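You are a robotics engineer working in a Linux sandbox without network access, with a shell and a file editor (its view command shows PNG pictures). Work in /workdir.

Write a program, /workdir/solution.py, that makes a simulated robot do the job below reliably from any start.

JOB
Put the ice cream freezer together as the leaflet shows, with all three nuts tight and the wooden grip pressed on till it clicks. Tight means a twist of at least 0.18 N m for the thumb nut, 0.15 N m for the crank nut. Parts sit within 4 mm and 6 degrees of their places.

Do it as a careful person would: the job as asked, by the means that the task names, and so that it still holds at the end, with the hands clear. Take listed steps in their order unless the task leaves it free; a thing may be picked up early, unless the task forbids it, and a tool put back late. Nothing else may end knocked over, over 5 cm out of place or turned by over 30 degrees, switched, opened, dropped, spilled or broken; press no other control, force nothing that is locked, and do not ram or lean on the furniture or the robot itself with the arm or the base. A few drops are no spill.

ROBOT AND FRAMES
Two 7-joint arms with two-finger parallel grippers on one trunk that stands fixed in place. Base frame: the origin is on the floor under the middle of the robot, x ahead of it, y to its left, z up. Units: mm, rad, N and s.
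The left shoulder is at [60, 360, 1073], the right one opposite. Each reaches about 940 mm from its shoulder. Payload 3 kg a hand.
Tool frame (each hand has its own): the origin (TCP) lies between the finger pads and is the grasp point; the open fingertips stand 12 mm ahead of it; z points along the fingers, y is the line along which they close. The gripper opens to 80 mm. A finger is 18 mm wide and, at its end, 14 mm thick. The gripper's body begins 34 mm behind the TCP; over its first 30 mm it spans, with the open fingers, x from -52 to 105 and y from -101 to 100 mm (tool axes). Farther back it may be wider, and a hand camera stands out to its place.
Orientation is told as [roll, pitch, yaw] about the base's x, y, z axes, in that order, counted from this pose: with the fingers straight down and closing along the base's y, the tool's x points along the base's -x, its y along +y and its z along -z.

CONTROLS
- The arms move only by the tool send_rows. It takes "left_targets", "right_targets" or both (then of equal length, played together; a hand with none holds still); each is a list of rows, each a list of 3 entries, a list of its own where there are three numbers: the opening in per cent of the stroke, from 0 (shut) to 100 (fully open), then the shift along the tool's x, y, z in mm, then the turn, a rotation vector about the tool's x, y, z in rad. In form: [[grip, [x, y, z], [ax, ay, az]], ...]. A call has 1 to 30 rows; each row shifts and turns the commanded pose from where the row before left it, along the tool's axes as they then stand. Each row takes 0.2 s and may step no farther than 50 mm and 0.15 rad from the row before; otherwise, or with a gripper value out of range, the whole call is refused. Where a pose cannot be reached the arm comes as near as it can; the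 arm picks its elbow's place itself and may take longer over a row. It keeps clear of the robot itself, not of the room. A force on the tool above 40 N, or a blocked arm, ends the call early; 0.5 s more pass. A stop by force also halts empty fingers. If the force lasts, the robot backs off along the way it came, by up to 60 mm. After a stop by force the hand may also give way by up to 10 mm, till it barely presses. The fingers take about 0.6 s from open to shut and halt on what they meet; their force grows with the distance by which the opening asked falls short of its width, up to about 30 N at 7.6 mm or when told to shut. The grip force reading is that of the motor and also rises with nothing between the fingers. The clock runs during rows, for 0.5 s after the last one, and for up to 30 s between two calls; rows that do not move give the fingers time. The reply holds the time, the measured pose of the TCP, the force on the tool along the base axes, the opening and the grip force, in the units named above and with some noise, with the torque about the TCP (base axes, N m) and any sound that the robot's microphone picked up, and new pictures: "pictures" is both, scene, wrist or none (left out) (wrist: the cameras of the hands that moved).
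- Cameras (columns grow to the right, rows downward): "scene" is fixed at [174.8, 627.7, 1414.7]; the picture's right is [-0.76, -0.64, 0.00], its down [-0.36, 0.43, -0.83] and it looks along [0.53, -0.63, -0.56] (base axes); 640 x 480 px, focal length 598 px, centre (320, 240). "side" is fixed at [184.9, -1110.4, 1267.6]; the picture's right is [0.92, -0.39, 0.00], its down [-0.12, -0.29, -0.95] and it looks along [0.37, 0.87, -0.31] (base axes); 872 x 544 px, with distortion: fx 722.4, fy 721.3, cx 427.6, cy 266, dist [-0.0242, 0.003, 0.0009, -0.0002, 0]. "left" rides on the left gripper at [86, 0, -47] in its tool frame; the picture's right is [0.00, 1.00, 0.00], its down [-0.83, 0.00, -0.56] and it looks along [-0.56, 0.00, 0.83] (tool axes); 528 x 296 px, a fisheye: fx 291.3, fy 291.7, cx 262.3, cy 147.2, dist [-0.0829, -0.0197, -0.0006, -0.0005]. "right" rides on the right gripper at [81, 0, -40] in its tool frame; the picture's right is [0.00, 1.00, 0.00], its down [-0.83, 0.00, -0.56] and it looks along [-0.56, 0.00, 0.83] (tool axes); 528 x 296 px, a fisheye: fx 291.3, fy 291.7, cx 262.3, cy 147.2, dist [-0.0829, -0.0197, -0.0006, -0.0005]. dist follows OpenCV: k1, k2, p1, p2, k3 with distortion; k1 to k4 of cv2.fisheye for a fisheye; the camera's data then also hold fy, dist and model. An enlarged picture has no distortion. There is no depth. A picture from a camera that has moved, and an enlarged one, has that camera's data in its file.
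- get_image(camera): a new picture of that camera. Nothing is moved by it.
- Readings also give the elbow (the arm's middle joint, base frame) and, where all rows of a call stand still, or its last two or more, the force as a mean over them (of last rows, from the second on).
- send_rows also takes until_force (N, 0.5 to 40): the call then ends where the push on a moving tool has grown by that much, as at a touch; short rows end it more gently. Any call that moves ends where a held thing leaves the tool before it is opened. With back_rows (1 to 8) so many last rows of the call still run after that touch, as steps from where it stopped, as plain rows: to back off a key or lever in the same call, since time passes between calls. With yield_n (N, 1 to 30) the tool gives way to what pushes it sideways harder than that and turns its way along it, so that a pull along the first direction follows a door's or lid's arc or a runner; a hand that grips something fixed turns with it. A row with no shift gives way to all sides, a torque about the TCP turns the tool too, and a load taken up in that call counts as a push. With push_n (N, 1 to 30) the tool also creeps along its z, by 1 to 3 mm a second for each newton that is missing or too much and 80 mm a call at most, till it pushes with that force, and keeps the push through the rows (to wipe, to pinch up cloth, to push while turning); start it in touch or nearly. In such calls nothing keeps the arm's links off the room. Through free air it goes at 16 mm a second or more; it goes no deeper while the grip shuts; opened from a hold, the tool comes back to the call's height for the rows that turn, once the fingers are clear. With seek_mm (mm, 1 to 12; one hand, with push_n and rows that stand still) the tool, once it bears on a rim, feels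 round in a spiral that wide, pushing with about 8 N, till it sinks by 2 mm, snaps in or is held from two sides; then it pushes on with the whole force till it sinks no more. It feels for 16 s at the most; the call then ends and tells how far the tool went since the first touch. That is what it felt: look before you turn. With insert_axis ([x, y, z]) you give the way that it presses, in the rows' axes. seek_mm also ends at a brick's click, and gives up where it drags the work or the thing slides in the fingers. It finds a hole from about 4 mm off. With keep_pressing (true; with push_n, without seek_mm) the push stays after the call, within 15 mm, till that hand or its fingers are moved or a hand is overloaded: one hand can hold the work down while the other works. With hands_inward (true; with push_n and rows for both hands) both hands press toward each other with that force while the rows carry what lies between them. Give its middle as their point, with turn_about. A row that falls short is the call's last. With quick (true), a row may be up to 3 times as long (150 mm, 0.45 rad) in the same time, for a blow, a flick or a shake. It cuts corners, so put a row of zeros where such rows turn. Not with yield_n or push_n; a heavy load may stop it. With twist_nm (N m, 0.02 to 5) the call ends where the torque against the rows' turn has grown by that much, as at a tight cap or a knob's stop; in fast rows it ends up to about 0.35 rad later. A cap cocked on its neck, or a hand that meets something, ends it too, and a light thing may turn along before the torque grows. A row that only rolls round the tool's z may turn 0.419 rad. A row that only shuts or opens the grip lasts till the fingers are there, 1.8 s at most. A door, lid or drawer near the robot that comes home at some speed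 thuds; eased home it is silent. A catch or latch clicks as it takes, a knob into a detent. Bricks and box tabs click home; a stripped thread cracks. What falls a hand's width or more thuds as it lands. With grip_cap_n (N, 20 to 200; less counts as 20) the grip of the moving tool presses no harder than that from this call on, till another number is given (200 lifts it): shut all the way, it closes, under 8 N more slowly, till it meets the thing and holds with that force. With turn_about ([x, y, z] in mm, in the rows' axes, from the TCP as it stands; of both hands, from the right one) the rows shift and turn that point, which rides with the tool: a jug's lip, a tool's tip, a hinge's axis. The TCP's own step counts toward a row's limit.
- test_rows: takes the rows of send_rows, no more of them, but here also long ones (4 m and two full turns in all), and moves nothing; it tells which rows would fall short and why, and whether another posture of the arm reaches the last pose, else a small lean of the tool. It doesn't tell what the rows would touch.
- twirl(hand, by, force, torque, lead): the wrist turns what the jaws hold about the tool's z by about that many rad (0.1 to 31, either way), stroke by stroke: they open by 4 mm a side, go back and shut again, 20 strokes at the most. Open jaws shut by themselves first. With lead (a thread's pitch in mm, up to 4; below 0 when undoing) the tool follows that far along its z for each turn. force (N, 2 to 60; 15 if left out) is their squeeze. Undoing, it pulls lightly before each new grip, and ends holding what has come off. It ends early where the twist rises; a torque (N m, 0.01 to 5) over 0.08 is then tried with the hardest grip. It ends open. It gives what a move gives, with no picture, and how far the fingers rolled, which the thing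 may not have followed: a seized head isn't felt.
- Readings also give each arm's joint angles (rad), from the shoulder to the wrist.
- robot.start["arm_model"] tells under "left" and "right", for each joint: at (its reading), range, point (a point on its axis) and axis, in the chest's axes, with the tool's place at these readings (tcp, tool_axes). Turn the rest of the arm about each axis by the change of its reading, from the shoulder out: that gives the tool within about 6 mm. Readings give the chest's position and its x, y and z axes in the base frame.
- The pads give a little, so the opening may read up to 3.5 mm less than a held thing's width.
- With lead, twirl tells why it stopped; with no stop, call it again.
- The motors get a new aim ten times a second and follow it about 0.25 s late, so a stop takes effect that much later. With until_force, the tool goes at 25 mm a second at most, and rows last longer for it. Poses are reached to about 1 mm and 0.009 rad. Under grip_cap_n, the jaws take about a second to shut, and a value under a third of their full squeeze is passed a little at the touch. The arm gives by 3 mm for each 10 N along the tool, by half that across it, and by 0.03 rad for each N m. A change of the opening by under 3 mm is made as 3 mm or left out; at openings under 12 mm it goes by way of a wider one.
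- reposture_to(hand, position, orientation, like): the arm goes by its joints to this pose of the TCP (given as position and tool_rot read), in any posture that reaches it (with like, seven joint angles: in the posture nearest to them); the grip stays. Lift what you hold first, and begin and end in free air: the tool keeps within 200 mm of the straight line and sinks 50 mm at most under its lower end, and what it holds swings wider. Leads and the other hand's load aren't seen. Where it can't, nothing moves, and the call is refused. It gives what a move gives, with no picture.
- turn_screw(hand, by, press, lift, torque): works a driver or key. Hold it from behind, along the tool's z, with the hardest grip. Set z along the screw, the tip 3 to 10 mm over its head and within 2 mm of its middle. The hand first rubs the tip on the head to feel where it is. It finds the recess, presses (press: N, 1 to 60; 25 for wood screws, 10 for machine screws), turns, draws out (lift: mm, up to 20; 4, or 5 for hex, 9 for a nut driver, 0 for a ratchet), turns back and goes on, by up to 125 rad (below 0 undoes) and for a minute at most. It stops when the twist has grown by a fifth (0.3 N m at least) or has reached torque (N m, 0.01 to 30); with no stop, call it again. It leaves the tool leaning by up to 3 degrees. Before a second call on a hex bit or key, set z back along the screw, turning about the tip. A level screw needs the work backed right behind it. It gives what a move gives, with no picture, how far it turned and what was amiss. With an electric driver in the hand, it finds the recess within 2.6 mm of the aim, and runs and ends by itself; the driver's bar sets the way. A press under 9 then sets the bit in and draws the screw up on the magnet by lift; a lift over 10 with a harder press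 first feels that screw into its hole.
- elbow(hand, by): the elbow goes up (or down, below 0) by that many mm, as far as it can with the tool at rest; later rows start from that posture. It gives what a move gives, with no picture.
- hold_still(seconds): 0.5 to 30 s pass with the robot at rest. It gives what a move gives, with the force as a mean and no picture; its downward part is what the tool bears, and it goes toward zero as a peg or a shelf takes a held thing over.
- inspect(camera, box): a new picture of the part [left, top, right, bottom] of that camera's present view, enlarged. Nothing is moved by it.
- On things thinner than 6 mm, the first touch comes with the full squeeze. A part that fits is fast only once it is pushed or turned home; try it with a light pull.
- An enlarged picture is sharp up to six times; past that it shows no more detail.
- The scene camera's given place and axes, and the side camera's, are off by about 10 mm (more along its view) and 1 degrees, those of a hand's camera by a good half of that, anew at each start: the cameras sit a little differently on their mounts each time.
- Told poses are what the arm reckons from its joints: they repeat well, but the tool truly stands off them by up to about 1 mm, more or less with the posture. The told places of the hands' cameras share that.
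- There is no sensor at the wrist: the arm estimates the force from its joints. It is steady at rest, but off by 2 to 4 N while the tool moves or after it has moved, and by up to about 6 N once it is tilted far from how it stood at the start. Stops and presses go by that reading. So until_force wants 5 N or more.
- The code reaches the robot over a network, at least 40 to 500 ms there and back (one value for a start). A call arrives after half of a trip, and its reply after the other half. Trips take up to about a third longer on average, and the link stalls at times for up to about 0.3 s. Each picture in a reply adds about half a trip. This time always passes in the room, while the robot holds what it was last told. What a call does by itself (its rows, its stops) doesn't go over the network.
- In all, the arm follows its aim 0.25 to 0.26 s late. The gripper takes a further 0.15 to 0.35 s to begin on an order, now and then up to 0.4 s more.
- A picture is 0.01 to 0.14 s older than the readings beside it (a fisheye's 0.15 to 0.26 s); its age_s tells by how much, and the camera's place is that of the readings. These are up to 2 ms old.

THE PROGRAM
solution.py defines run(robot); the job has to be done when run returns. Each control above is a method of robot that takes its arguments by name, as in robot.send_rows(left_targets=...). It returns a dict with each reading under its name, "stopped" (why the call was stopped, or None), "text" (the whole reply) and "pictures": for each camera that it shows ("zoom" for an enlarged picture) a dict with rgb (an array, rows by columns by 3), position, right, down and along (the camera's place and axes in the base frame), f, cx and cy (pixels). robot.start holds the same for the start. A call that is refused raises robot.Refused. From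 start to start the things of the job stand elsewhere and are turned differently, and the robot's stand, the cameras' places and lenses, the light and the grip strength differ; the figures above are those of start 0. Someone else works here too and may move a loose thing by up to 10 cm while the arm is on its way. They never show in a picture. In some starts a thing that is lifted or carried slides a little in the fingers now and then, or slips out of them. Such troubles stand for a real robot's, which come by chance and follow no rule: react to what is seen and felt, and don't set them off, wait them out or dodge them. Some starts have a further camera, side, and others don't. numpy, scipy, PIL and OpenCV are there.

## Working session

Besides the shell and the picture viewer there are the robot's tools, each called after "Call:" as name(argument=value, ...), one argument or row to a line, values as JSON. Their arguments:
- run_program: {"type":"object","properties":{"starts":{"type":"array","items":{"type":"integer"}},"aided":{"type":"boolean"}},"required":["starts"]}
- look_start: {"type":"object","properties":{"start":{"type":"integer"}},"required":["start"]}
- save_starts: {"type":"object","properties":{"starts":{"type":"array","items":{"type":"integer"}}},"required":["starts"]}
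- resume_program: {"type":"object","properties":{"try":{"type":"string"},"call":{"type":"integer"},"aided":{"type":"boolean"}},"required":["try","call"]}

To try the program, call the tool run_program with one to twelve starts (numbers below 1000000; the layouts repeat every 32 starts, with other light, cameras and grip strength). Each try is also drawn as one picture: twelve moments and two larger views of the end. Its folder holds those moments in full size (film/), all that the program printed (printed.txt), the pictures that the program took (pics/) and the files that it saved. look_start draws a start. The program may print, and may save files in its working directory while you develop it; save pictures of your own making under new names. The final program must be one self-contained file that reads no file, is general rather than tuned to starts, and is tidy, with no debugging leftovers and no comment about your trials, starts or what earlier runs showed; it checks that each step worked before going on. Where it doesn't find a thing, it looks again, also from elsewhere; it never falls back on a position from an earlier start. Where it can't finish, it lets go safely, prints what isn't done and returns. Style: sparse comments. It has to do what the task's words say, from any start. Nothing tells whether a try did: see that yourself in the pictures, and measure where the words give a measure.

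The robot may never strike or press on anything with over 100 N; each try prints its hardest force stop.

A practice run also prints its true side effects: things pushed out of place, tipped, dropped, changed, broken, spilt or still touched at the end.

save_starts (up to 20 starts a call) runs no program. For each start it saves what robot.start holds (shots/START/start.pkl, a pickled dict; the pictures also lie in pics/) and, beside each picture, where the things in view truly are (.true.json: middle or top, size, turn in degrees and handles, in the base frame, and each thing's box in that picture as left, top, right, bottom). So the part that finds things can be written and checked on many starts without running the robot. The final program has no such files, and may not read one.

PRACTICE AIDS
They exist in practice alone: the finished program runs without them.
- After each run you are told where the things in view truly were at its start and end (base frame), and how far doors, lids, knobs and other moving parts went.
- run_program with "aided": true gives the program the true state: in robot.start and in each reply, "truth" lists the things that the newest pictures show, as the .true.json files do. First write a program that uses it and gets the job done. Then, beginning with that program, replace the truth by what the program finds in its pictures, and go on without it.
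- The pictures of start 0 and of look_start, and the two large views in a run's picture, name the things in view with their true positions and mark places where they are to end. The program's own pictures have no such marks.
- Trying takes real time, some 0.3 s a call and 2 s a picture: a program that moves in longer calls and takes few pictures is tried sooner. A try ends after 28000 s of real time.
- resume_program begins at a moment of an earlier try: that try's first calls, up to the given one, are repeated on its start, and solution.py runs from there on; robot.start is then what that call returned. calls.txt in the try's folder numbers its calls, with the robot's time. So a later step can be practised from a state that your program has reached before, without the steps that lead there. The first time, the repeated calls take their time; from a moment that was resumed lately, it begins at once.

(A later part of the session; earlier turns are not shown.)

```bash
cd /workdir/src; wc -l *; cat a_geometry.py b_shapes.py c_vision.py
```

```text
  212 a_geometry.py
   74 b_shapes.py
  253 c_vision.py
  123 d_parts.py
  230 e_hand.py
  418 f_bench.py
  297 g_job.py
 1607 total
"""Assembles the ice cream freezer, guided by edge models fitted to the hand cameras' pictures."""
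from collections import Counter
from contextlib import suppress
from functools import cached_property, lru_cache, partial
from itertools import islice

import cv2
import numpy as np
from numpy import pi
from numpy.linalg import inv, norm
from scipy.spatial import cKDTree
from scipy.spatial.transform import Rotation

TABLE = 740.0
TABLE_X, TABLE_Y = (535, 1100), (-580, 600)
UP = np.array([0.0, 0.0, 1.0])
DOWNWARD = np.diag([-1.0, 1.0, -1.0])
ON_TABLE = (5, 5, 0.3, 0.001, 0.001, 0.05)


# ---------------------------------------------------------------- geometry

def spin(v):
    return Rotation.from_rotvec(v).as_matrix()


def turn_of(R):
    return Rotation.from_matrix(R).as_rotvec()


def frame(R=np.eye(3), p=(0, 0, 0)):
    T = np.eye(4)
    T[:3, :3], T[:3, 3] = R, p
    return T


def upright(x=0.0, y=0.0, z=0.0, yaw=0.0):
    return frame(spin(UP * yaw), (x, y, z))


def shifted(T, v):
    return frame(T[:3, :3], T[:3, 3] + v)


def raised(T, height):
    return shifted(T, UP * max(0, height - T[2, 3]))


def backed(T, distance):
    return shifted(T, -distance * T[:3, 2])


def tool_pose(p, yaw=0.0, tilt=0.0):
    """Fingers down, closing across the heading `yaw` and leaning toward it by `tilt`."""
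    return frame(spin(UP * yaw) @ spin([0, -tilt, 0]) @ DOWNWARD, p)


def apply(T, P):
    return np.asarray(P, float) @ T[:3, :3].T + T[:3, 3]


def wrap(angle, period=2 * pi):
    return (angle + period / 2) % period - period / 2


def yaw_of(T):
    return np.arctan2(T[1, 0] - T[0, 1], T[0, 0] + T[1, 1])


def lean_of(T):
    return np.arccos(np.clip(T[2, 2], -1, 1))


def off_line(P, a, b):
    P, way = P - a, b - a
    return norm(P - (P @ way / (way @ way + 1e-9)).clip(0, 1)[..., None] * way, axis=-1)


def off_way(P, A, B):
    """How far the points lie from the way from pose A to pose B, seen from above."""
    return off_line(P[..., :2], A[:2, 3], B[:2, 3])


def grid(*ranges):
    return np.stack(np.meshgrid(*ranges, indexing='ij'), -1).reshape(-1, len(ranges))


def spread(limit, step):
    n = int(np.ceil(limit / step - 1e-6))
    return np.arange(-n, n + 1) * step


def segments(ends, pitch):
    """Points along straight edges, each with its direction."""
    rows = [np.zeros((0, 6))]
    for a, b in np.array(ends, float):
        n = max(2, round(norm(b - a) / pitch))
        t = (np.arange(n)[:, None] + 0.5) / n
        rows.append(np.c_[a + t * (b - a), np.tile((b - a) / norm(b - a), (n, 1))])
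    return np.vstack(rows)


def loop(corners, pitch):
    return segments(list(zip(corners, np.roll(corners, -1, 0))), pitch)


def ring(x, z, r, n):
    a = np.arange(n) * 2 * pi / n
    return np.c_[x + r * np.cos(a), r * np.sin(a), np.full(n, z)]


def circle(x, z, r):
    P = ring(x, z, r, int(16 + 1.2 * r))
    return np.c_[P, np.cross(UP, P - [x, 0, z]) / r]


def cone_planes(x, z0, z1, r0, r1, n=20):
    a, c = (np.arange(n) + 0.5) * 2 * pi / n, np.cos(pi / n)
    k = c * (r1 - r0) / (z1 - z0)
    N = np.c_[np.cos(a), np.sin(a), np.full(n, -k)]
    sides = np.c_[N, N @ [x, 0, z0] + c * r0] / np.hypot(1, k)
    return np.vstack([sides, [[0, 0, 1, z1], [0, 0, -1, -z0]]])


def crossing(planes, P, eye, pad):
    """Where the rays from the points to the eye enter and leave a convex body."""
    rate = (eye - P) @ planes[:, :3].T
    t = (planes[:, 3] + pad - P @ planes[:, :3].T) / np.where(abs(rate) < 1e-9, 1e-9, rate)
    return np.where(rate <= -1e-9, t, 0).max(1).clip(0), np.where(rate > -1e-9, t, 1).min(1)


class Solid:
    """A convex piece, maybe hollow, with its sharp edges and points all over its skin."""

    def __init__(self, planes, edges, skin, hollow=None, barrel=None):
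        self.planes, self.edges, self.skin = planes, edges, skin
        self.hollow, self.barrel = hollow, barrel

    def hides(self, P, eye):
        enter, leave = crossing(self.planes, P, eye, -0.15)
        hidden = leave > enter
        if self.hollow is not None:
            a, b = crossing(self.hollow, P, eye, 0.4)
            hidden &= (a > enter) | (b < leave)
        return hidden

    def outline(self, eye):
        if self.barrel is None:
            return self.edges
        x, z0, z1, r0, r1 = self.barrel
        grazing = (r0 + (r1 - r0) / (z1 - z0) * (eye[2] - z0)) / (np.hypot(eye[0] - x, eye[1]) + 1e-6)
        if abs(grazing) > 0.95:
            return self.edges
        sides = np.arctan2(eye[1], eye[0] - x) + np.arccos(grazing) * np.array([-1, 1])
        ends = [[(x + r * np.cos(a), r * np.sin(a), z) for r, z in ((r0, z0), (r1, z1))] for a in sides]
        return np.vstack([self.edges, segments(ends, 1 + (z1 - z0) / 25)])


def cone_skin(x, z0, z1, r0, r1):
    t = np.linspace(0, 1, int(2 + (z1 - z0) / 8))
    return np.vstack([ring(x, z0 + k * (z1 - z0), r0 + k * (r1 - r0), int(6 + r1)) for k in t])


def cone(z0, z1, r0, r1=None, x=0.0, bore=0.0, rims='both'):
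    r1 = r1 or r0
    edges = [np.zeros((0, 6))]
    edges += [circle(x, z0, r0)] if rims in ('both', 'foot') else []
    edges += [circle(x, z1, r1)] if rims in ('both', 'top') else []
    edges += [circle(x, z1, bore)] if bore and rims in ('both', 'top') else []
    hollow = cone_planes(x, z0 - 1, z1 + 1, bore, bore) if bore else None
    return Solid(cone_planes(x, z0, z1, r0, r1), np.vstack(edges), cone_skin(x, z0, z1, r0, r1),
                 hollow, (x, z0, z1, r0, r1))


def block(xs, ys, zs, sharp='xyz', pitch=3.0):
    (x0, x1), (y0, y1), (z0, z1) = sorted(xs), sorted(ys), sorted(zs)
    ends = {'x': [((x0, y, z), (x1, y, z)) for y in ys for z in zs],
            'y': [((x, y0, z), (x, y1, z)) for x in xs for z in zs],
            'z': [((x, y, z0), (x, y, z1)) for x in xs for y in ys]}
    planes = np.c_[np.vstack([np.eye(3), -np.eye(3)]), [x1, y1, z1, -x0, -y0, -z0]]
    skin = segments(sum(ends.values(), []), 6)[:, :3]
    return Solid(planes, segments(sum((ends[k] for k in sharp), []), pitch), skin)


class Shape:
    def __init__(self, solids, marks=()):
        self.solids, self.marks = solids, list(marks)
        self.skin = np.vstack([np.zeros((0, 3))] + [s.skin for s in solids])

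    def hides(self, P, eye):
        return np.any([np.zeros(len(P), bool)] + [s.hides(P, eye) for s in self.solids], axis=0)

    def outline(self, T, eye):
        """Edge points that are in sight from the eye, with their directions, in the shape's frame."""
        eye = apply(inv(T), eye)
        edges = np.vstack([s.outline(eye) for s in self.solids] + self.marks)
        return edges[~self.hides(edges[:, :3], eye)]


class Placement:
    """A pose to be estimated: a first guess, and how far it may be shifted and turned about a pivot."""

    def __init__(self, T, slack, pivot=None):
        self.guess, self.slack = T.copy(), np.array(slack, float)
        self.pivot = np.array(T[:3, 3] if pivot is None else pivot, float)
        self.offset = np.zeros(6)

    @property
    def T(self):
        return frame(spin(self.offset[3:]), self.pivot + self.offset[:3]) @ shifted(self.guess, -self.pivot)


# ---------------------------------------------------------------- shapes, in mm from the middle of the foot

def both_ends(make):
    return [piece for sign in (1, -1) for piece in make(sign)]


def tub_shape():
    rims = [loop(ring(0, z, r, 16), 7) for z, r in ((134.8, 83.8), (134.8, 74.1), (0, 73.7))]
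    hoops = [loop(ring(0, z, 74.4 + z * 0.075, 16), 12) for z in (18, 29.4, 99.6, 111.8)]
    wall = Solid(cone_planes(0, 0, 134.8, 73.7, 83.8, 16), np.vstack(rims + hoops), cone_skin(0, 0, 135, 75, 85),
                 cone_planes(0, 19.5, 136, 65.4, 74.2, 16))
    ears = both_ends(lambda s: [block((83 * s, 116.8 * s), (-13.8, 13.8), (127.5, 134.6)),
                                cone(134.6, 160, 2.9, x=102 * s, rims='none')])
    return Shape([wall, cone(20, 30.8, 45.8, bore=42.4, rims='top')] + ears)


def can_shape():
    return Shape([cone(0, 118, 41, bore=39)])


def dasher_shape():
    cross = both_ends(lambda s: [block((28 * s, 36 * s), (-2.45, 2.45), (0, 99.5), pitch=6),
                                 block((-2.45, 2.45), (28 * s, 36 * s), (0, 99.5), pitch=6)])
    for z in (7, 53, 97):
        cross += [block((-29, 29), (-2, 2), (z - 2.5, z + 2.5), 'x', 6),
                  block((-2, 2), (-29, 29), (z - 2.5, z + 2.5), 'y', 6)]
    return Shape([cone(0, 155, 5.9, rims='top'), block((-4.1, 4.1), (-4.1, 4.1), (155, 165.5), pitch=1.5),
                  cone(165.5, 180.5, 2.95, rims='none'), cone(180.5, 182, 2.95, 1.9, rims='top')] + cross)


def lid_shape():
    return Shape([cone(0, 8, 45, bore=6.8, rims='foot'), cone(8, 11, 45, 44, bore=6.8, rims='top'),
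                  cone(11, 28, 15, bore=6.8)])


def bridge_shape():
    side = [(94.5, 0), (55.3, 0), (55.3, 25.5), (9.5, 25.5)], [(94.5, 6.7), (63.5, 6.7), (63.5, 32.7), (9.5, 32.7)]
    lines = [[(x * s, y, z) for x, z in pair] for path in side for pair in zip(path, path[1:])
             for s in (1, -1) for y in (11.65, -11.65)]
    lines += [[(x * s, y, z) for y in (11.65, -11.65)] for path in side for x, z in path[1:3] for s in (1, -1)]
    width = (-11.65, 11.65)
    ends = both_ends(lambda s: [block((14 * s, 63.5 * s), width, (25.5, 32.7), ''),
                                block((55.3 * s, 63.5 * s), width, (0, 32), ''),
                                block((56 * s, 97 * s), width, (0, 6.7), ''), cone(0, 6.7, 14, x=102 * s, bore=3.2)])
    return Shape([cone(25, 41.8, 15.05, bore=6.6)] + ends, [segments(lines, 3)])


def crank_shape():
    hole = loop([(4.05 * a, 4.05 * b, 11.9) for a, b in ((1, 1), (-1, 1), (-1, -1), (1, -1))], 1.3)
    return Shape([cone(0, 11.9, 14), block((9, 73), (-8.05, 8.05), (0, 10.9), 'x'), cone(0, 11.9, 12, x=80),
                  cone(11.9, 37, 3.95, x=80, rims='none'), cone(37, 37.9, 3.95, 2.9, x=80, rims='top')], [hole])


def nut_shape(neck, radius, top):
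    return Shape([cone(0, neck, 8, bore=3.25, rims='foot'), cone(neck, 15, radius, bore=3.25, rims='foot'),
                  cone(15, 16, radius, top, bore=3.25, rims='top')], [circle(0, 0, 4.8)])


def grip_shape():
    return Shape([cone(0, 26, 11, 13.35, rims='foot'), cone(26, 36, 13.35, 13.55, rims='none'),
                  cone(36, 42, 13.55, 11, rims='top')])


def fingers_shape(opening):
    gap = opening / 2
    lines = np.array([[(9, 1.5, 9.4), (9, 12, 9.4)], [(9, 9.43, 8), (9, 9.49, -5)], [(9, 14.45, 7), (9, 14.55, -5)],
                      [(7, 8.65, -5.85), (-7, 8.67, -5.85)], [(-8.68, 1, -5.85), (-8.68, 8, -5.85)],
                      [(9, 17.17, -8), (9, 24.66, -19)]]) + [0, gap, 0]
    steps = (0.3, 14.5, -6, 10.5), (9, 19, -12, -6), (12, 24, -19, -12), (12, 26, -36, -19)
    solids = both_ends(lambda s: [block((-9, 9), (s * (gap + a), s * (gap + b)), zs, '') for a, b, *zs in steps])
    cover = Shape(solids + [block((-19, 19), (-100, 100), (-90, -35), '')])
    return cover, Shape([], [segments(lines * [1, s, 1], 0.8) for s in (1, -1)])


# ---------------------------------------------------------------- vision

class View:
    """An undistorted picture of a hand camera, whose true seat on the hand is `mount`."""

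    def __init__(self, picture, mount, covers=()):
        self.rgb, self.mount, self.covers = picture['rgb'], mount, list(covers)
        self.f, self.centre = picture['f'], np.array([picture['cx'], picture['cy']])
        self.size = np.array(self.rgb.shape[1::-1])
        self.tool = camera_frame(picture) @ inv(mount.guess)
        self.soft = cv2.GaussianBlur(np.sqrt(self.rgb.astype(np.float32) + 8), (0, 0), 0.8)

    @property
    def camera(self):
        return self.tool @ self.mount.T

    def project(self, P):
        v = apply(inv(self.camera), P)
        return v[..., :2] / np.maximum(v[..., 2:], 1) * self.f + self.centre

    def scale(self, point):
        """Pixels for each mm at that point."""
        return self.f / max(apply(inv(self.camera), point)[2], 40)

    def inside(self, u, margin=0):
        return np.all((u >= margin) & (u < self.size - 1 - margin), axis=-1)

    def covered(self, P, others=()):
        hidden = np.zeros(len(P), bool)
        for shape, T in [*self.covers, *others]:
            hidden |= shape.hides(apply(inv(T), P), apply(inv(T), self.camera[:3, 3]))
        return hidden

    def outline(self, shape, T):
        """Edge points of the shape in its own frame, and the edges' normals in the picture."""
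        edges = shape.outline(T, self.camera[:3, 3])
        P = edges[:, :3]
        along = self.project(apply(T, P + 0.1 * edges[:, 3:])) - self.project(apply(T, P))
        length = norm(along, axis=1) + 1e-9
        keep = length > 0.25 * np.median(length)
        return P[keep], (along[:, ::-1] * [-1, 1] / length[:, None])[keep]

    def shown(self, shape, T, others):
        """The share of the shape's edges that nothing else hides."""
        P = apply(T, self.outline(shape, T)[0])
        return np.mean(self.inside(self.project(P), 4) & ~self.covered(P, others))

    def nearest_edges(self, u, normal, width):
        """Offset along each normal to the most likely edge in the picture, and its strength."""
        steps = np.arange(-width - 1, width + 1.01, 0.5)
        profile = 0
        for k in (-1.5, 0, 1.5):
            q = (u + k * normal[:, ::-1] * [-1, 1])[:, None] + steps[:, None] * normal[:, None]
            profile = profile + cv2.remap(self.soft, q.astype(np.float32), None, cv2.INTER_LINEAR) / 3
        g, steps = norm(profile[:, 2:] - profile[:, :-2], axis=2), steps[1:-1]
        peak = (g[:, 1:-1] >= g[:, 2:]) & (g[:, 1:-1] > g[:, :-2])
        merit = peak * np.sqrt(g[:, 1:-1]) * np.exp(-(steps[1:-1] / width) ** 2)
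        i, j = np.arange(len(u)), merit.argmax(1) + 1
        a, b, c = g[i, j - 1], g[i, j], g[i, j + 1]
        return steps[j] + 0.25 * ((a - c) / np.minimum(a - 2 * b + c, -1e-6)).clip(-2, 2), b * peak.any(1)

    @cached_property
    def gradients(self):
        return [cv2.Sobel(self.soft, cv2.CV_32F, dx, 1 - dx) / 8 for dx in (1, 0)]

    @cached_property
    def grain(self):
        return 0.04 + 2 * float(np.percentile(norm(self.gradients[0], axis=2), 40))

    @cached_property
    def tints(self):
        """Brightness, redness and yellowness of each pixel, as logarithms against the table's."""
        colour = 2 * np.log(self.soft)
        u = self.project(grid(np.arange(*TABLE_X, 10), np.arange(*TABLE_Y, 10), [TABLE]))
        u = u[self.inside(u)].astype(int)
        colour = colour - np.median(colour[u[:, 1], u[:, 0]], axis=0)
        return colour @ np.array([[1 / 3, 1 / 3, 1 / 3], [1, -1, 0], [-1, 2, -1]]).T

    def tinted(self, tint):
        return np.all((self.tints > tint[0]) & (self.tints < tint[1]), axis=-1)

    def share(self, tint, P, others):
        """How many of the points in sight have the tint."""
        u = self.project(P)
        u = u[self.inside(u) & ~self.covered(P, others)].astype(int)
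        return self.tinted(tint)[u[:, 1], u[:, 0]].sum() / max(len(u), 1)

    def edge_maps(self, tolerance):
        """For eight directions, how much more an edge stands out near each pixel than round about."""
        gx, gy = self.gradients
        g = [norm(gx * np.cos(k * pi / 8) + gy * np.sin(k * pi / 8), axis=2) for k in range(8)]
        disc = cv2.getStructuringElement(cv2.MORPH_ELLIPSE, (2 * tolerance + 1,) * 2)
        maps = []
        for k in range(8):
            clear = np.maximum(g[k] - 1.5 * g[k - 4], 0) ** 2
            near = cv2.dilate((clear / (clear + (1.5 * self.grain) ** 2)).astype(np.float32), disc)
            maps.append(near - 0.7 * cv2.blur(near, (12 * tolerance + 9,) * 2))
        return np.array(maps)


def camera_frame(picture):
    axes = np.array([picture['right'], picture['down'], picture['along']]).T
    return frame(Rotation.from_matrix(axes).as_matrix(), picture['position'])


class Sight:
    """A shape in a view; it is placed in the tool's frame if it rides on the hand."""

    def __init__(self, view, shape, placement, riding=False, behind=(), trust=0.3):
        self.view, self.shape, self.placement, self.behind = view, shape, placement, behind
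        self.parent = view.tool if riding else np.eye(4)
        self.trust, self.count, self.agreement = trust, 0, 0.0

    @property
    def T(self):
        return self.parent @ self.placement.T

    def associate(self, width):
        view, T = self.view, self.T
        P, normal = view.outline(self.shape, T)
        u = view.project(apply(T, P))
        keep = view.inside(u, 4) & ~view.covered(apply(T, P), self.behind)
        self.points, self.normal, self.count = P[keep], normal[keep], keep.sum()
        if self.count:
            offset, strength = view.nearest_edges(u[keep], self.normal, width)
            self.found = u[keep] + offset[:, None] * self.normal
            self.weight = (strength > view.grain) * np.minimum(strength / (5 * view.grain), 1)

    def linearise(self):
        """Residuals in pixels, and their slopes by the shape's placement and by the camera's."""
        view, T, camera = self.view, self.T, self.view.camera
        X = apply(T, self.points)
        v = apply(inv(camera), X)
        residual = np.sum((view.project(X) - self.found) * self.normal, axis=1)
        a = np.c_[self.normal, -np.sum(self.normal * v[:, :2], axis=1) / v[:, 2]]
        a = a * view.f / v[:, 2:] @ camera[:3, :3].T
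        slopes = [np.c_[a @ base[:3, :3], np.cross(X - apply(base, p.pivot + p.offset[:3]), a) @ base[:3, :3]]
                  for base, p in ((self.parent, self.placement), (view.tool, view.mount))]
        near = 1 + 0.25 * view.f / np.median(v[:, 2])
        self.agreement = np.mean((abs(residual) < near) & (self.weight > 0))
        return residual, slopes[0], -slopes[1]


def fit(sights, free, widths):
    """Moves the free placements till the shapes' edges lie on those of the pictures."""
    slack = np.concatenate([p.slack for p in free]) + 1e-6
    for width in widths:
        for sight in sights:
            sight.associate(width)
        for _ in range(4):
            H = np.diag(slack ** -2)
            b = H @ np.concatenate([p.offset for p in free])
            for sight in sights:
                if not sight.count:
                    continue
                r, own, mount = sight.linearise()
                J = np.hstack([own * (p is sight.placement) + mount * (p is sight.view.mount) for p in free])
                w = sight.trust * sight.weight / (1 + (r / max(0.6, width / 4)) ** 2)
                H, b = H + J.T @ (w[:, None] * J), b + J.T @ (w * r)
            for p, step in zip(free, np.linalg.solve(H, b).reshape(-1, 6)):
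                p.offset = p.offset - step


def match(view, maps, shape, T, shifts, others=()):
    """How well the shape's edges agree with the picture at each of the shifts from T."""
    P, normal = view.outline(shape, T)
    P, normal = apply(T, P[::1 + len(P) // 200]), normal[::1 + len(P) // 200]
    clear = ~view.covered(P, others)
    direction = np.round(np.arctan2(normal[clear, 1], normal[clear, 0]) * 8 / pi).astype(int) % 8
    u = view.project(P[clear] + shifts[:, None])
    inside = view.inside(u)
    u = np.round(u * inside[..., None]).astype(int)
    total = np.sum(maps[direction, u[..., 1], u[..., 0]] * inside, axis=1)
    return total / np.maximum(inside.sum(1), 0.5 * len(P) + 1)


def locate(views, shape, T, pivot, reach, turns, slack, riding=False, behind=(), thrift=0.1):
    """Searches round pose T, by shifts up to `reach` and the turns about the pivot, and fits the best.

    Gives the pose, and the share of the edges in sight that the worst picture bears out.
    """
    parents = [view.tool if riding else np.eye(4) for view in views]
    scale = max(view.scale(apply(parent, pivot)) for view, parent in zip(views, parents))
    step = max(0.8, 2.5 / scale, max(reach) / 10)
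    shifts = grid(*[spread(r, step) for r in reach])
    tolerance = int(np.ceil(0.6 * step * scale))
    guesses = [frame(spin(turn), pivot) @ shifted(T, -pivot) for turn in turns]
    scores = -0.03 * norm(shifts, axis=1) / max(reach) - thrift * norm(turns, axis=1)[:, None]
    for view, parent in zip(views, parents):
        maps = view.edge_maps(tolerance)
        scores += [match(view, maps, shape, parent @ G, shifts @ parent[:3, :3].T, behind) for G in guesses]
    i, j = np.unravel_index(scores.argmax(), scores.shape)
    placement = Placement(T, slack, pivot)
    placement.offset = np.r_[shifts[j], turns[i]]
    sights = [Sight(view, shape, placement, riding, behind) for view in views]
    fit(sights, [placement], np.geomspace(2 * tolerance + 2, 2.5, 4))
    return placement.T, min(sight.agreement * min(1, sight.count / 8) for sight in sights)


def scan(view, part, stance, others):
    """The likeliest poses of a part that rests on the table in this stance, best first."""
    radius, height = part.radius(stance), apply(stance, part.heart)[2] * UP
    step = 3 + radius / 25
    spots = grid(np.arange(*TABLE_X, step), np.arange(*TABLE_Y, step), [TABLE])
    u = view.project(spots + height)
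    spots, u = spots[view.inside(u)], u[view.inside(u)].astype(int)
    if not len(spots):
        return []
    scale = view.scale(spots.mean(0))
    size = int(part.blot * scale) * 2 + 1
    tinted = cv2.blur(view.tinted(part.tint).astype(np.float32), (size, size))
    spots = spots[tinted[u[:, 1], u[:, 0]] > 0.4]
    spots = spots[~view.covered(spots + height, others)]
    maps = view.edge_maps(int(np.ceil(0.6 * step * scale)))
    cells = np.unique(spots // 100, axis=0, return_inverse=True)[1].ravel()
    found = []
    for cell in np.unique(cells):
        here = spots[cells == cell]
        middle = here.mean(0)
        for yaw in spread(part.period_in(stance) / 2, 1.5 * step / radius):
            T = upright(*middle, yaw) @ stance
            score = match(view, maps, part.shape, T, here - middle)
            found.append((score.max(), shifted(T, here[score.argmax()] - middle)))
    return [T for _, T in sorted(found, key=lambda item: -item[0])]


def recognise(view, part, T, others):
    """Fits a part near pose T; gives its pose and how well edges and colour bear it out."""
    radius = part.radius(T)
    turns = spread(min(0.06, part.period_in(T)), 4 / radius)[:, None] * UP
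    T, agreement = locate([view], part.shape, T, apply(T, part.heart), (8, 8, 0), turns, ON_TABLE, behind=others)
    body = apply(T, part.heart + 0.85 * (part.shape.skin - part.heart))
    around = ring(0, 0, radius + 9, 40) + [*apply(T, part.heart)[:2], TABLE]
    plausible = (view.share(part.tint, body, others) > 0.4
                 and view.share(BARE, around, [*others, (part.shape, T)]) > 0.4)
    return T, agreement * plausible * min(1, 2 * view.shown(part.shape, T, others))


def best_stance(views, part, spot, others):
    """Tries each stance in close views of a part near the spot; gives the best pose and how well it fits."""
    found = []
    for stance in part.stances:
        T = upright(*spot[:2], TABLE) @ stance
        height, turns = T[2, 3], spread(part.period_in(stance) / 2, 3 / part.radius(stance))[:, None] * UP
        for reach in (20, 4):
            T[2, 3] = height
            T, agreement = locate(views, part.shape, T, apply(T, part.heart), (reach, reach, 0), turns,
                                  (20, 20, 2, 0.001, 0.001, 1), behind=others, thrift=0)
            turns = np.zeros((1, 3))
        found.append((T, agreement - 0.1 * max(0, abs(T[2, 3] - height) - 1.5)))
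    return max(found, key=lambda item: item[1])
```

```bash
cd /workdir/src; cat d_parts.py e_hand.py
```

```text
# ---------------------------------------------------------------- parts

# Least and greatest brightness, redness and yellowness.
WOOD = (-2, 0.15, -0.3), (0.8, 0.7, 0.33)
BRASS = (-1.2, -0.15, 0.3), (1.2, 0.5, 3)
RED = (-2, 0.6, -3), (1, 3, -0.3)
BLACK = (-5, -0.3, -0.3), (-0.55, 0.3, 0.3)
STEEL = (-1.5, -0.2, -0.25), (2, 0.2, 0.25)
BARE = (-1.2, -0.16, -0.16), (0.42, 0.16, 0.16)


class Part:
    """A kind of thing. It looks the same after a turn by `period`; 0 stands for round.

    Its tint fills much of what is seen within `blot` mm of its `heart`. The `holds` are fit for
    mounting it, the `pinches` only for moving it about, and `falls` are the ways in which it may lie.
    """

    def __init__(self, name, shape, period, tint, heart, blot, holds, pinches=(), falls=()):
        self.name, self.shape, self.period, self.tint = name, shape, period, tint
        self.heart, self.blot, self.holds, self.pinches = np.array(heart, float), blot, holds, list(pinches)
        self.stances = [self.tipped(*fall) for fall in ((0, 0), *falls)]

    def tipped(self, heading, angle):
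        """Its pose on level ground, with the heart over the origin, when tipped toward the heading."""
        R = spin([0, angle, 0]) @ spin(-heading * UP)
        x, y, _ = R @ self.heart
        return frame(R, (-x, -y, -(self.shape.skin @ R[2]).min()))

    def radius(self, T):
        return norm((self.shape.skin - self.heart) @ T[:2, :3].T, axis=1).max()

    def period_in(self, T):
        return self.period if abs(T[2, 2]) > 0.9 else 2 * pi


class Hold:
    """A pose of the tool in a part's frame, and the width between the pads."""

    def __init__(self, T, width, pinch=False):
        self.T, self.width, self.opening, self.pinch = T, width, width + 16, pinch

    def way_out(self, T):
        return -T[:3, 2] if self.pinch else UP


COMPASS = np.arange(24) * pi / 12
TILTS = 0, 0.3, -0.3, 0.55, -0.55
SLANT = pi / 24


def poses_round(x, z, offset, yaws, tilts):
    return [tool_pose((x - s * np.sin(a), s * np.cos(a), z), a, tilt)
            for a in yaws for s in {offset, -offset} for tilt in tilts]


def holds_at(x, z, width, offset=0.0, yaws=COMPASS, tilts=TILTS):
    return [Hold(T, width) for T in poses_round(x, z, offset, yaws, tilts)]


def pinches_at(x, z, width, offset=0.0, yaws=COMPASS):
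    return [Hold(backed(T, 6), width, True) for T in poses_round(x, z, offset, yaws, spread(pi, SLANT))]


def nut_part(name, shape, tint, width):
    return Part(name, shape, 0, tint, (0, 0, 10), 9, holds_at(0, 15, width, tilts=[0]),
                pinches_at(0, 12.5, width) + pinches_at(0, 3.5, width), [(0, pi / 2), (0, pi)])


STAVES = [(k + 0.5) * pi / 8 + half for k in range(-3, 3) for half in (0, pi)]
ACROSS = dict(yaws=(0, pi), tilts=TILTS[:3])
TUB = Part('tub', tub_shape(), pi, WOOD, (0, 0, 90), 50, holds_at(0, 127, 9.5, 77, STAVES, [0])
           + holds_at(104, 134, 27.6, **ACROSS) + holds_at(-104, 134, 27.6, **ACROSS))
CAN = Part('can', can_shape(), 0, STEEL, (0, 0, 60), 25, holds_at(0, 106, 3.6, 40),
           pinches_at(0, 104, 3.6, 40), [(0, pi / 2)])
DASHER = Part('dasher', dasher_shape(), pi / 2, STEEL, (0, 0, 60), 36, holds_at(0, 152, 11.5),
              pinches_at(0, 135, 11.5), [(pi / 4, pi / 2), (0, pi / 2)])
LID = Part('lid', lid_shape(), 0, STEEL, (0, 0, 11), 25, holds_at(0, 32, 29.2), pinches_at(0, 24, 29.2))
BRIDGE = Part('bridge', bridge_shape(), pi, RED, (0, 0, 30), 12,
              holds_at(-30, 32, 23.5, yaws=[0]) + holds_at(30, 32, 23.5, yaws=[pi]),
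              pinches_at(0, 36, 29.2) + pinches_at(0, 41, 29.2) + pinches_at(0, 45, 29.2), [(pi / 2, pi / 2)])
CRANK = Part('crank arm', crank_shape(), 2 * pi, RED, (38, 0, 8), 8, holds_at(26, 14.5, 15.4, **ACROSS),
             pinches_at(42, 12, 15.4, yaws=(0, pi)) + pinches_at(80, 27, 7.9), [(pi / 2, pi / 2), (-pi / 2, pi / 2)])
THUMB_NUT = nut_part('thumb nut', nut_shape(5.8, 12.9, 12.05), BRASS, 25.2)
CRANK_NUT = nut_part('crank nut', nut_shape(5.5, 14.4, 14), BLACK, 29)
GRIP = Part('wooden grip', grip_shape(), 0, WOOD, (0, 0, 26), 9, holds_at(0, 28, 26.1, tilts=[0]),
            pinches_at(0, 28, 26.1), [(0, 1.48)])


class Thing:
    """A part in the room. `seat` is its place in the tub's frame, once it is mounted.

    It is `doubtful` where it was found anew from afar, so that it may have been taken for standing.
    """

    def __init__(self, part):
        self.part, self.T, self.seat, self.lost, self.doubtful = part, None, None, True, False

    @property
    def skin(self):
        return apply(self.T, self.part.shape.skin)

    @property
    def top(self):
        return self.skin[:, 2].max()

    @property
    def on_table(self):
        return self.skin[:, 2].min() < TABLE + 10

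    @property
    def fallen(self):
        return lean_of(self.T) > 0.5

    @property
    def heart(self):
        return apply(self.T, self.part.heart)


def skins(things):
    return np.vstack([np.zeros((0, 3))] + [thing.skin for thing in things])


# ---------------------------------------------------------------- hands

class Trouble(Exception):
    """A step did not work out."""


class Link:
    """The robot, with its latest readings and all that it has heard."""

    def __init__(self, robot):
        self.robot, self.readings, self.heard = robot, dict(robot.start), ''

    def call(self, control, **arguments):
        try:
            reply = getattr(self.robot, control)(**arguments)
        except self.robot.Refused as refusal:
            raise Trouble(f'the robot refuses: {refusal}') from refusal
        self.readings.update(reply)
        self.heard += str(reply.get('heard', ''))
        return reply


BODY_BOXES = np.array([[(-22, -101, -50), (22, 101, -34)], [(-33, -101, -105), (33, 101, -50)],
                       [(30, -16, -110), (106, 16, -34)], [(-53, -30, -92), (-32, 30, -54)],
                       [(-88, -50, -150), (50, 50, -105)], [(-50, -50, -260), (50, 50, -150)]])


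def hand_boxes(opening):
    gap = opening / 2
    fingers = [[(-9, gap, -6), (9, gap + 15, 12)], [(-9, -gap - 15, -6), (9, -gap, 12)],
               [(-10, gap + 8, -36), (10, gap + 26, -6)], [(-10, -gap - 26, -36), (10, -gap - 8, -6)]]
    return np.vstack([fingers, BODY_BOXES])


def box_distance(boxes, T, P):
    P = apply(inv(T), P)
    P = P[norm(P[:, :2], axis=1) < 136, None]
    return norm(np.maximum(boxes[:, 0] - P, P - boxes[:, 1]).clip(0), axis=2).min(initial=30)


@lru_cache(maxsize=None)
def spares(hold, shape):
    """Whether the open hand comes into the hold without touching the shape."""
    poses = [shifted(hold.T, hold.way_out(hold.T) * distance) for distance in (0, 15, 30)]
    return min(box_distance(hand_boxes(hold.opening), T, shape.skin) for T in poses) > 1.5


@lru_cache(maxsize=None)
def righted(hold, part, upside_down):
    """The stance that the hold can turn a fallen part to: upright or nearly, or first on its side."""
    x, y, _ = np.cross(hold.T[:3, 1], UP)
    heading = np.arctan2(y, x) + pi * (hold.T[:3, 2] @ [x, y, 0] < 0)
    for k in range(3):
        stance = part.tipped(heading, pi / 2 * upside_down + k * SLANT)
        T = stance @ hold.T
        if T[2, 3] - sag(T, hold.opening) > 1.5 and lean_of(T) > pi - 1.1:
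            return stance
    return None


def sag(T, opening):
    """How far the lowest point of the hand lies under the TCP."""
    return -(hand_boxes(opening) * T[2, :3]).min(1).sum(1).min()


class Hand:
    def __init__(self, link, name):
        self.link, self.name, self.side = link, name, 1 if name == 'right' else -1
        self.shoulder = np.array(link.readings['chest position']) + [60, -360 * self.side, 0]
        self.lens = link.readings['pictures'][name]
        self.mount = Placement(inv(self.T) @ camera_frame(self.lens), [12, 6, 10, 0.008, 0.008, 0.008])
        self.jaws, self.still = 80.0, True
        self.load = self.hold = self.carried = None

    def reading(self, name):
        return np.array(self.link.readings[f'{self.name}_{name}'], float)

    @property
    def T(self):
        R = Rotation.from_euler('xyz', self.reading('tool_rot')).as_matrix()
        return frame(R @ DOWNWARD, self.reading('position'))

    def coordinates(self, T):
        """Position, swing off the vertical, and the yaw on the branch that the wrist can take."""
        R = T[:3, :3] @ DOWNWARD
        yaw, middle = yaw_of(R), self.easy_yaw(T)
        return np.r_[T[:3, 3], turn_of(R @ spin(-yaw * UP)), middle + wrap(yaw - middle)]

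    def easy_yaw(self, T):
        x, y, _ = T[:3, 3] - self.shoulder
        return np.arctan2(y, x) + self.side * pi / 4

    def wrist(self, T):
        axis = T[:3, 2]
        flange = T[:3, 3] - 207 * axis
        inward = np.cross(axis, np.cross(self.shoulder - flange, axis))
        return flange + 88 * inward / norm(inward)

    def strain(self, T):
        """Zero for an easy pose, growing toward the limits of the arm and infinite past them."""
        stretch = norm(self.wrist(T) - self.shoulder)
        twist = abs(self.coordinates(T)[6] - self.easy_yaw(T))
        if stretch > 706 or twist > 2.55:
            return np.inf
        return max(0, stretch - 670) / 3 + 10 * max(0, twist - 1.8) + twist

    def clearance(self, T, opening, P):
        """The room between the points and the hand at pose T, with its wrist and forearm."""
        wrist = self.wrist(T)
        axle = np.cross(T[:3, 2], wrist - T[:3, 3]) / 88
        if T[2, 3] - sag(T, opening) < TABLE + 1.5 or wrist[2] - 55 - 45 * abs(axle[2]) < TABLE:
            return 0.0
        P = P[(norm(P[:, :2] - T[:2, 3], axis=1) < 400) & (P[:, 2] > T[2, 3] - 110)]
        housing = off_line(P, wrist - 85 * axle, wrist + 85 * axle).min(initial=99) - 62
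        forearm = off_line(P, wrist, self.shoulder + 200 * UP).min(initial=99) - 55
        return min(box_distance(hand_boxes(opening), T, P), housing, forearm)

    def rows(self, steps):
        return [[self.jaws / 0.8, step[:3, 3].tolist(), turn_of(step[:3, :3]).tolist()] for step in steps]

    def send(self, rows, **options):
        """Tells whether the rows were stopped, which is trouble unless the options ask for it."""
        self.still = False
        for k in range(0, len(rows), 30):
            stop = self.link.call('send_rows', **{self.name + '_targets': rows[k:k + 30]}, **options)['stopped']
            if self.load and not self.holding:
                raise Trouble(f'the {self.load.part.name} slipped out of the fingers')
            if stop and not options:
                raise Trouble(stop)
            if stop:
                return True
        return False

    def between(self, start, goal, pace):
        """Poses on the way, which begins and ends gently."""
        a = self.coordinates(start)
        way = self.coordinates(goal) - a
        n = 1 + int(max(norm(way[:3]) / pace, (norm(way[3:6]) + abs(way[6])) / 0.09))
        t = np.arange(1, n + 1)[:, None] / n
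        return [frame(spin(c[3:6]) @ spin(UP * c[6]) @ DOWNWARD, c[:3]) for c in a + way * t * t * (3 - 2 * t)]

    def route(self, goals, pace):
        poses = [self.T]
        for goal in goals:
            poses += self.between(poses[-1], goal, pace)
        return self.rows([inv(a) @ b for a, b in zip(poses, poses[1:])])

    def miss(self, T):
        step = inv(self.T) @ T
        return np.hypot(norm(step[:3, 3]), 70 * norm(turn_of(step[:3, :3])))

    def go(self, *poses, within=2.0, pace=30):
        for _ in range(4):
            self.send(self.route(poses, pace))
            poses = poses[-1:]
            if self.miss(poses[0]) < within:
                return
        if self.miss(poses[0]) > within + 2:
            raise Trouble(f'the {self.name} hand falls short of its aim')

    def feel(self, T, force=7):
        """Goes slowly toward T; tells whether it touched something."""
        return self.send(self.route([T], 6), until_force=force)

    def twist(self, opening, angle, pace=0.4):
        """Rows that set the fingers and then follow a thread of 1 mm pitch through the angle."""
        self.jaws, n = opening, 1 + int(abs(angle) / pace)
        return self.rows([np.eye(4)] + [upright(z=angle / (2 * pi * n), yaw=angle / n)] * n)

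    def bears(self, twist):
        """Whether what lies between the fingers withstands the twist."""
        reply = self.link.call('twirl', hand=self.name, by=0.8, force=60, torque=twist, lead=0.1)
        return 'torque asked' in (reply['stopped'] or '')

    def grip(self, opening):
        self.jaws = min(opening, 80)
        self.send(self.rows([np.eye(4)]))

    @property
    def holding(self):
        width = self.hold.width
        return max(1.5, width - 4) < self.reading('opening') < width + 3

    def rest(self):
        if not self.still:
            self.link.call('hold_still', seconds=0.5)
            self.still = True

    def view(self, box):
        self.rest()
        picture = self.link.call('inspect', camera=self.name, box=[int(v) for v in box])['pictures']['zoom']
        view = View(picture, self.mount)
        view.covers.append((fingers_shape(self.reading('opening'))[0], view.tool))
        return view

    def look(self, P, margin):
        """An enlarged view of the points. Enlargements are square, so a strip sets their size."""
        self.rest()
        v = apply(inv(self.T @ self.mount.T), P)
        u = (v[:, :2] / v[:, 2:].clip(20)).clip(-1.1, 1.1)
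        middle = ((u.min(0) + u.max(0)) / 2).clip((-0.9, -0.5), (0.9, 0.5))
        half = max(0.15, abs(u - middle).max() + margin / v[:, 2].mean())
        u = middle + [(-half, -0.02), (half, 0.02)]
        r = norm(u, axis=1, keepdims=True) + 1e-9
        t, (k1, k2) = np.arctan(r), self.lens['dist'][:2]
        u = u / r * t * (1 + k1 * t ** 2 + k2 * t ** 4) * self.lens['f'] + [self.lens['cx'], self.lens['cy']]
        rows, columns = self.lens['rgb'].shape[:2]
        row = np.clip(u[:, 1].mean(), 6, rows - 6)
        return self.view([max(u[0, 0], 0), row - 6, min(u[1, 0], columns), row + 6])

    def view_fingers(self):
        return self.view([90, 230, 434, 296])

    def find_camera(self, views):
        """Finds the camera's true seat from views of the open fingers; gives the sights that tie it down."""
        edges = fingers_shape(80)[1]
        shifts = grid(spread(14, 1), spread(14, 1), spread(40, 2)) @ self.mount.guess[:3, :3].T
        dark, bright = grid([9], [-47.5, -43, 43, 47.5], [-4, 7]), grid([9], [-52, 52], [-4, 1, 6])
        score = 0
        for view in views:
            score += match(view, view.edge_maps(2), edges, view.tool, -shifts @ view.tool[:3, :3].T)
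            for P, sign in ((bright, 1), (dark, -1)):
                u = np.round(view.project(apply(view.tool, P - shifts[:, None]))).astype(int).clip(0, view.size - 1)
                score += sign * np.log(view.soft.mean(2))[u[..., 1], u[..., 0]].mean(1)
        self.mount.offset[:3] = shifts[score.argmax()]
        sights = [Sight(view, edges, Placement(np.eye(4), np.zeros(6)), riding=True) for view in views]
        fit(sights, [self.mount], (6, 4, 3, 2.5))
        return sights
```

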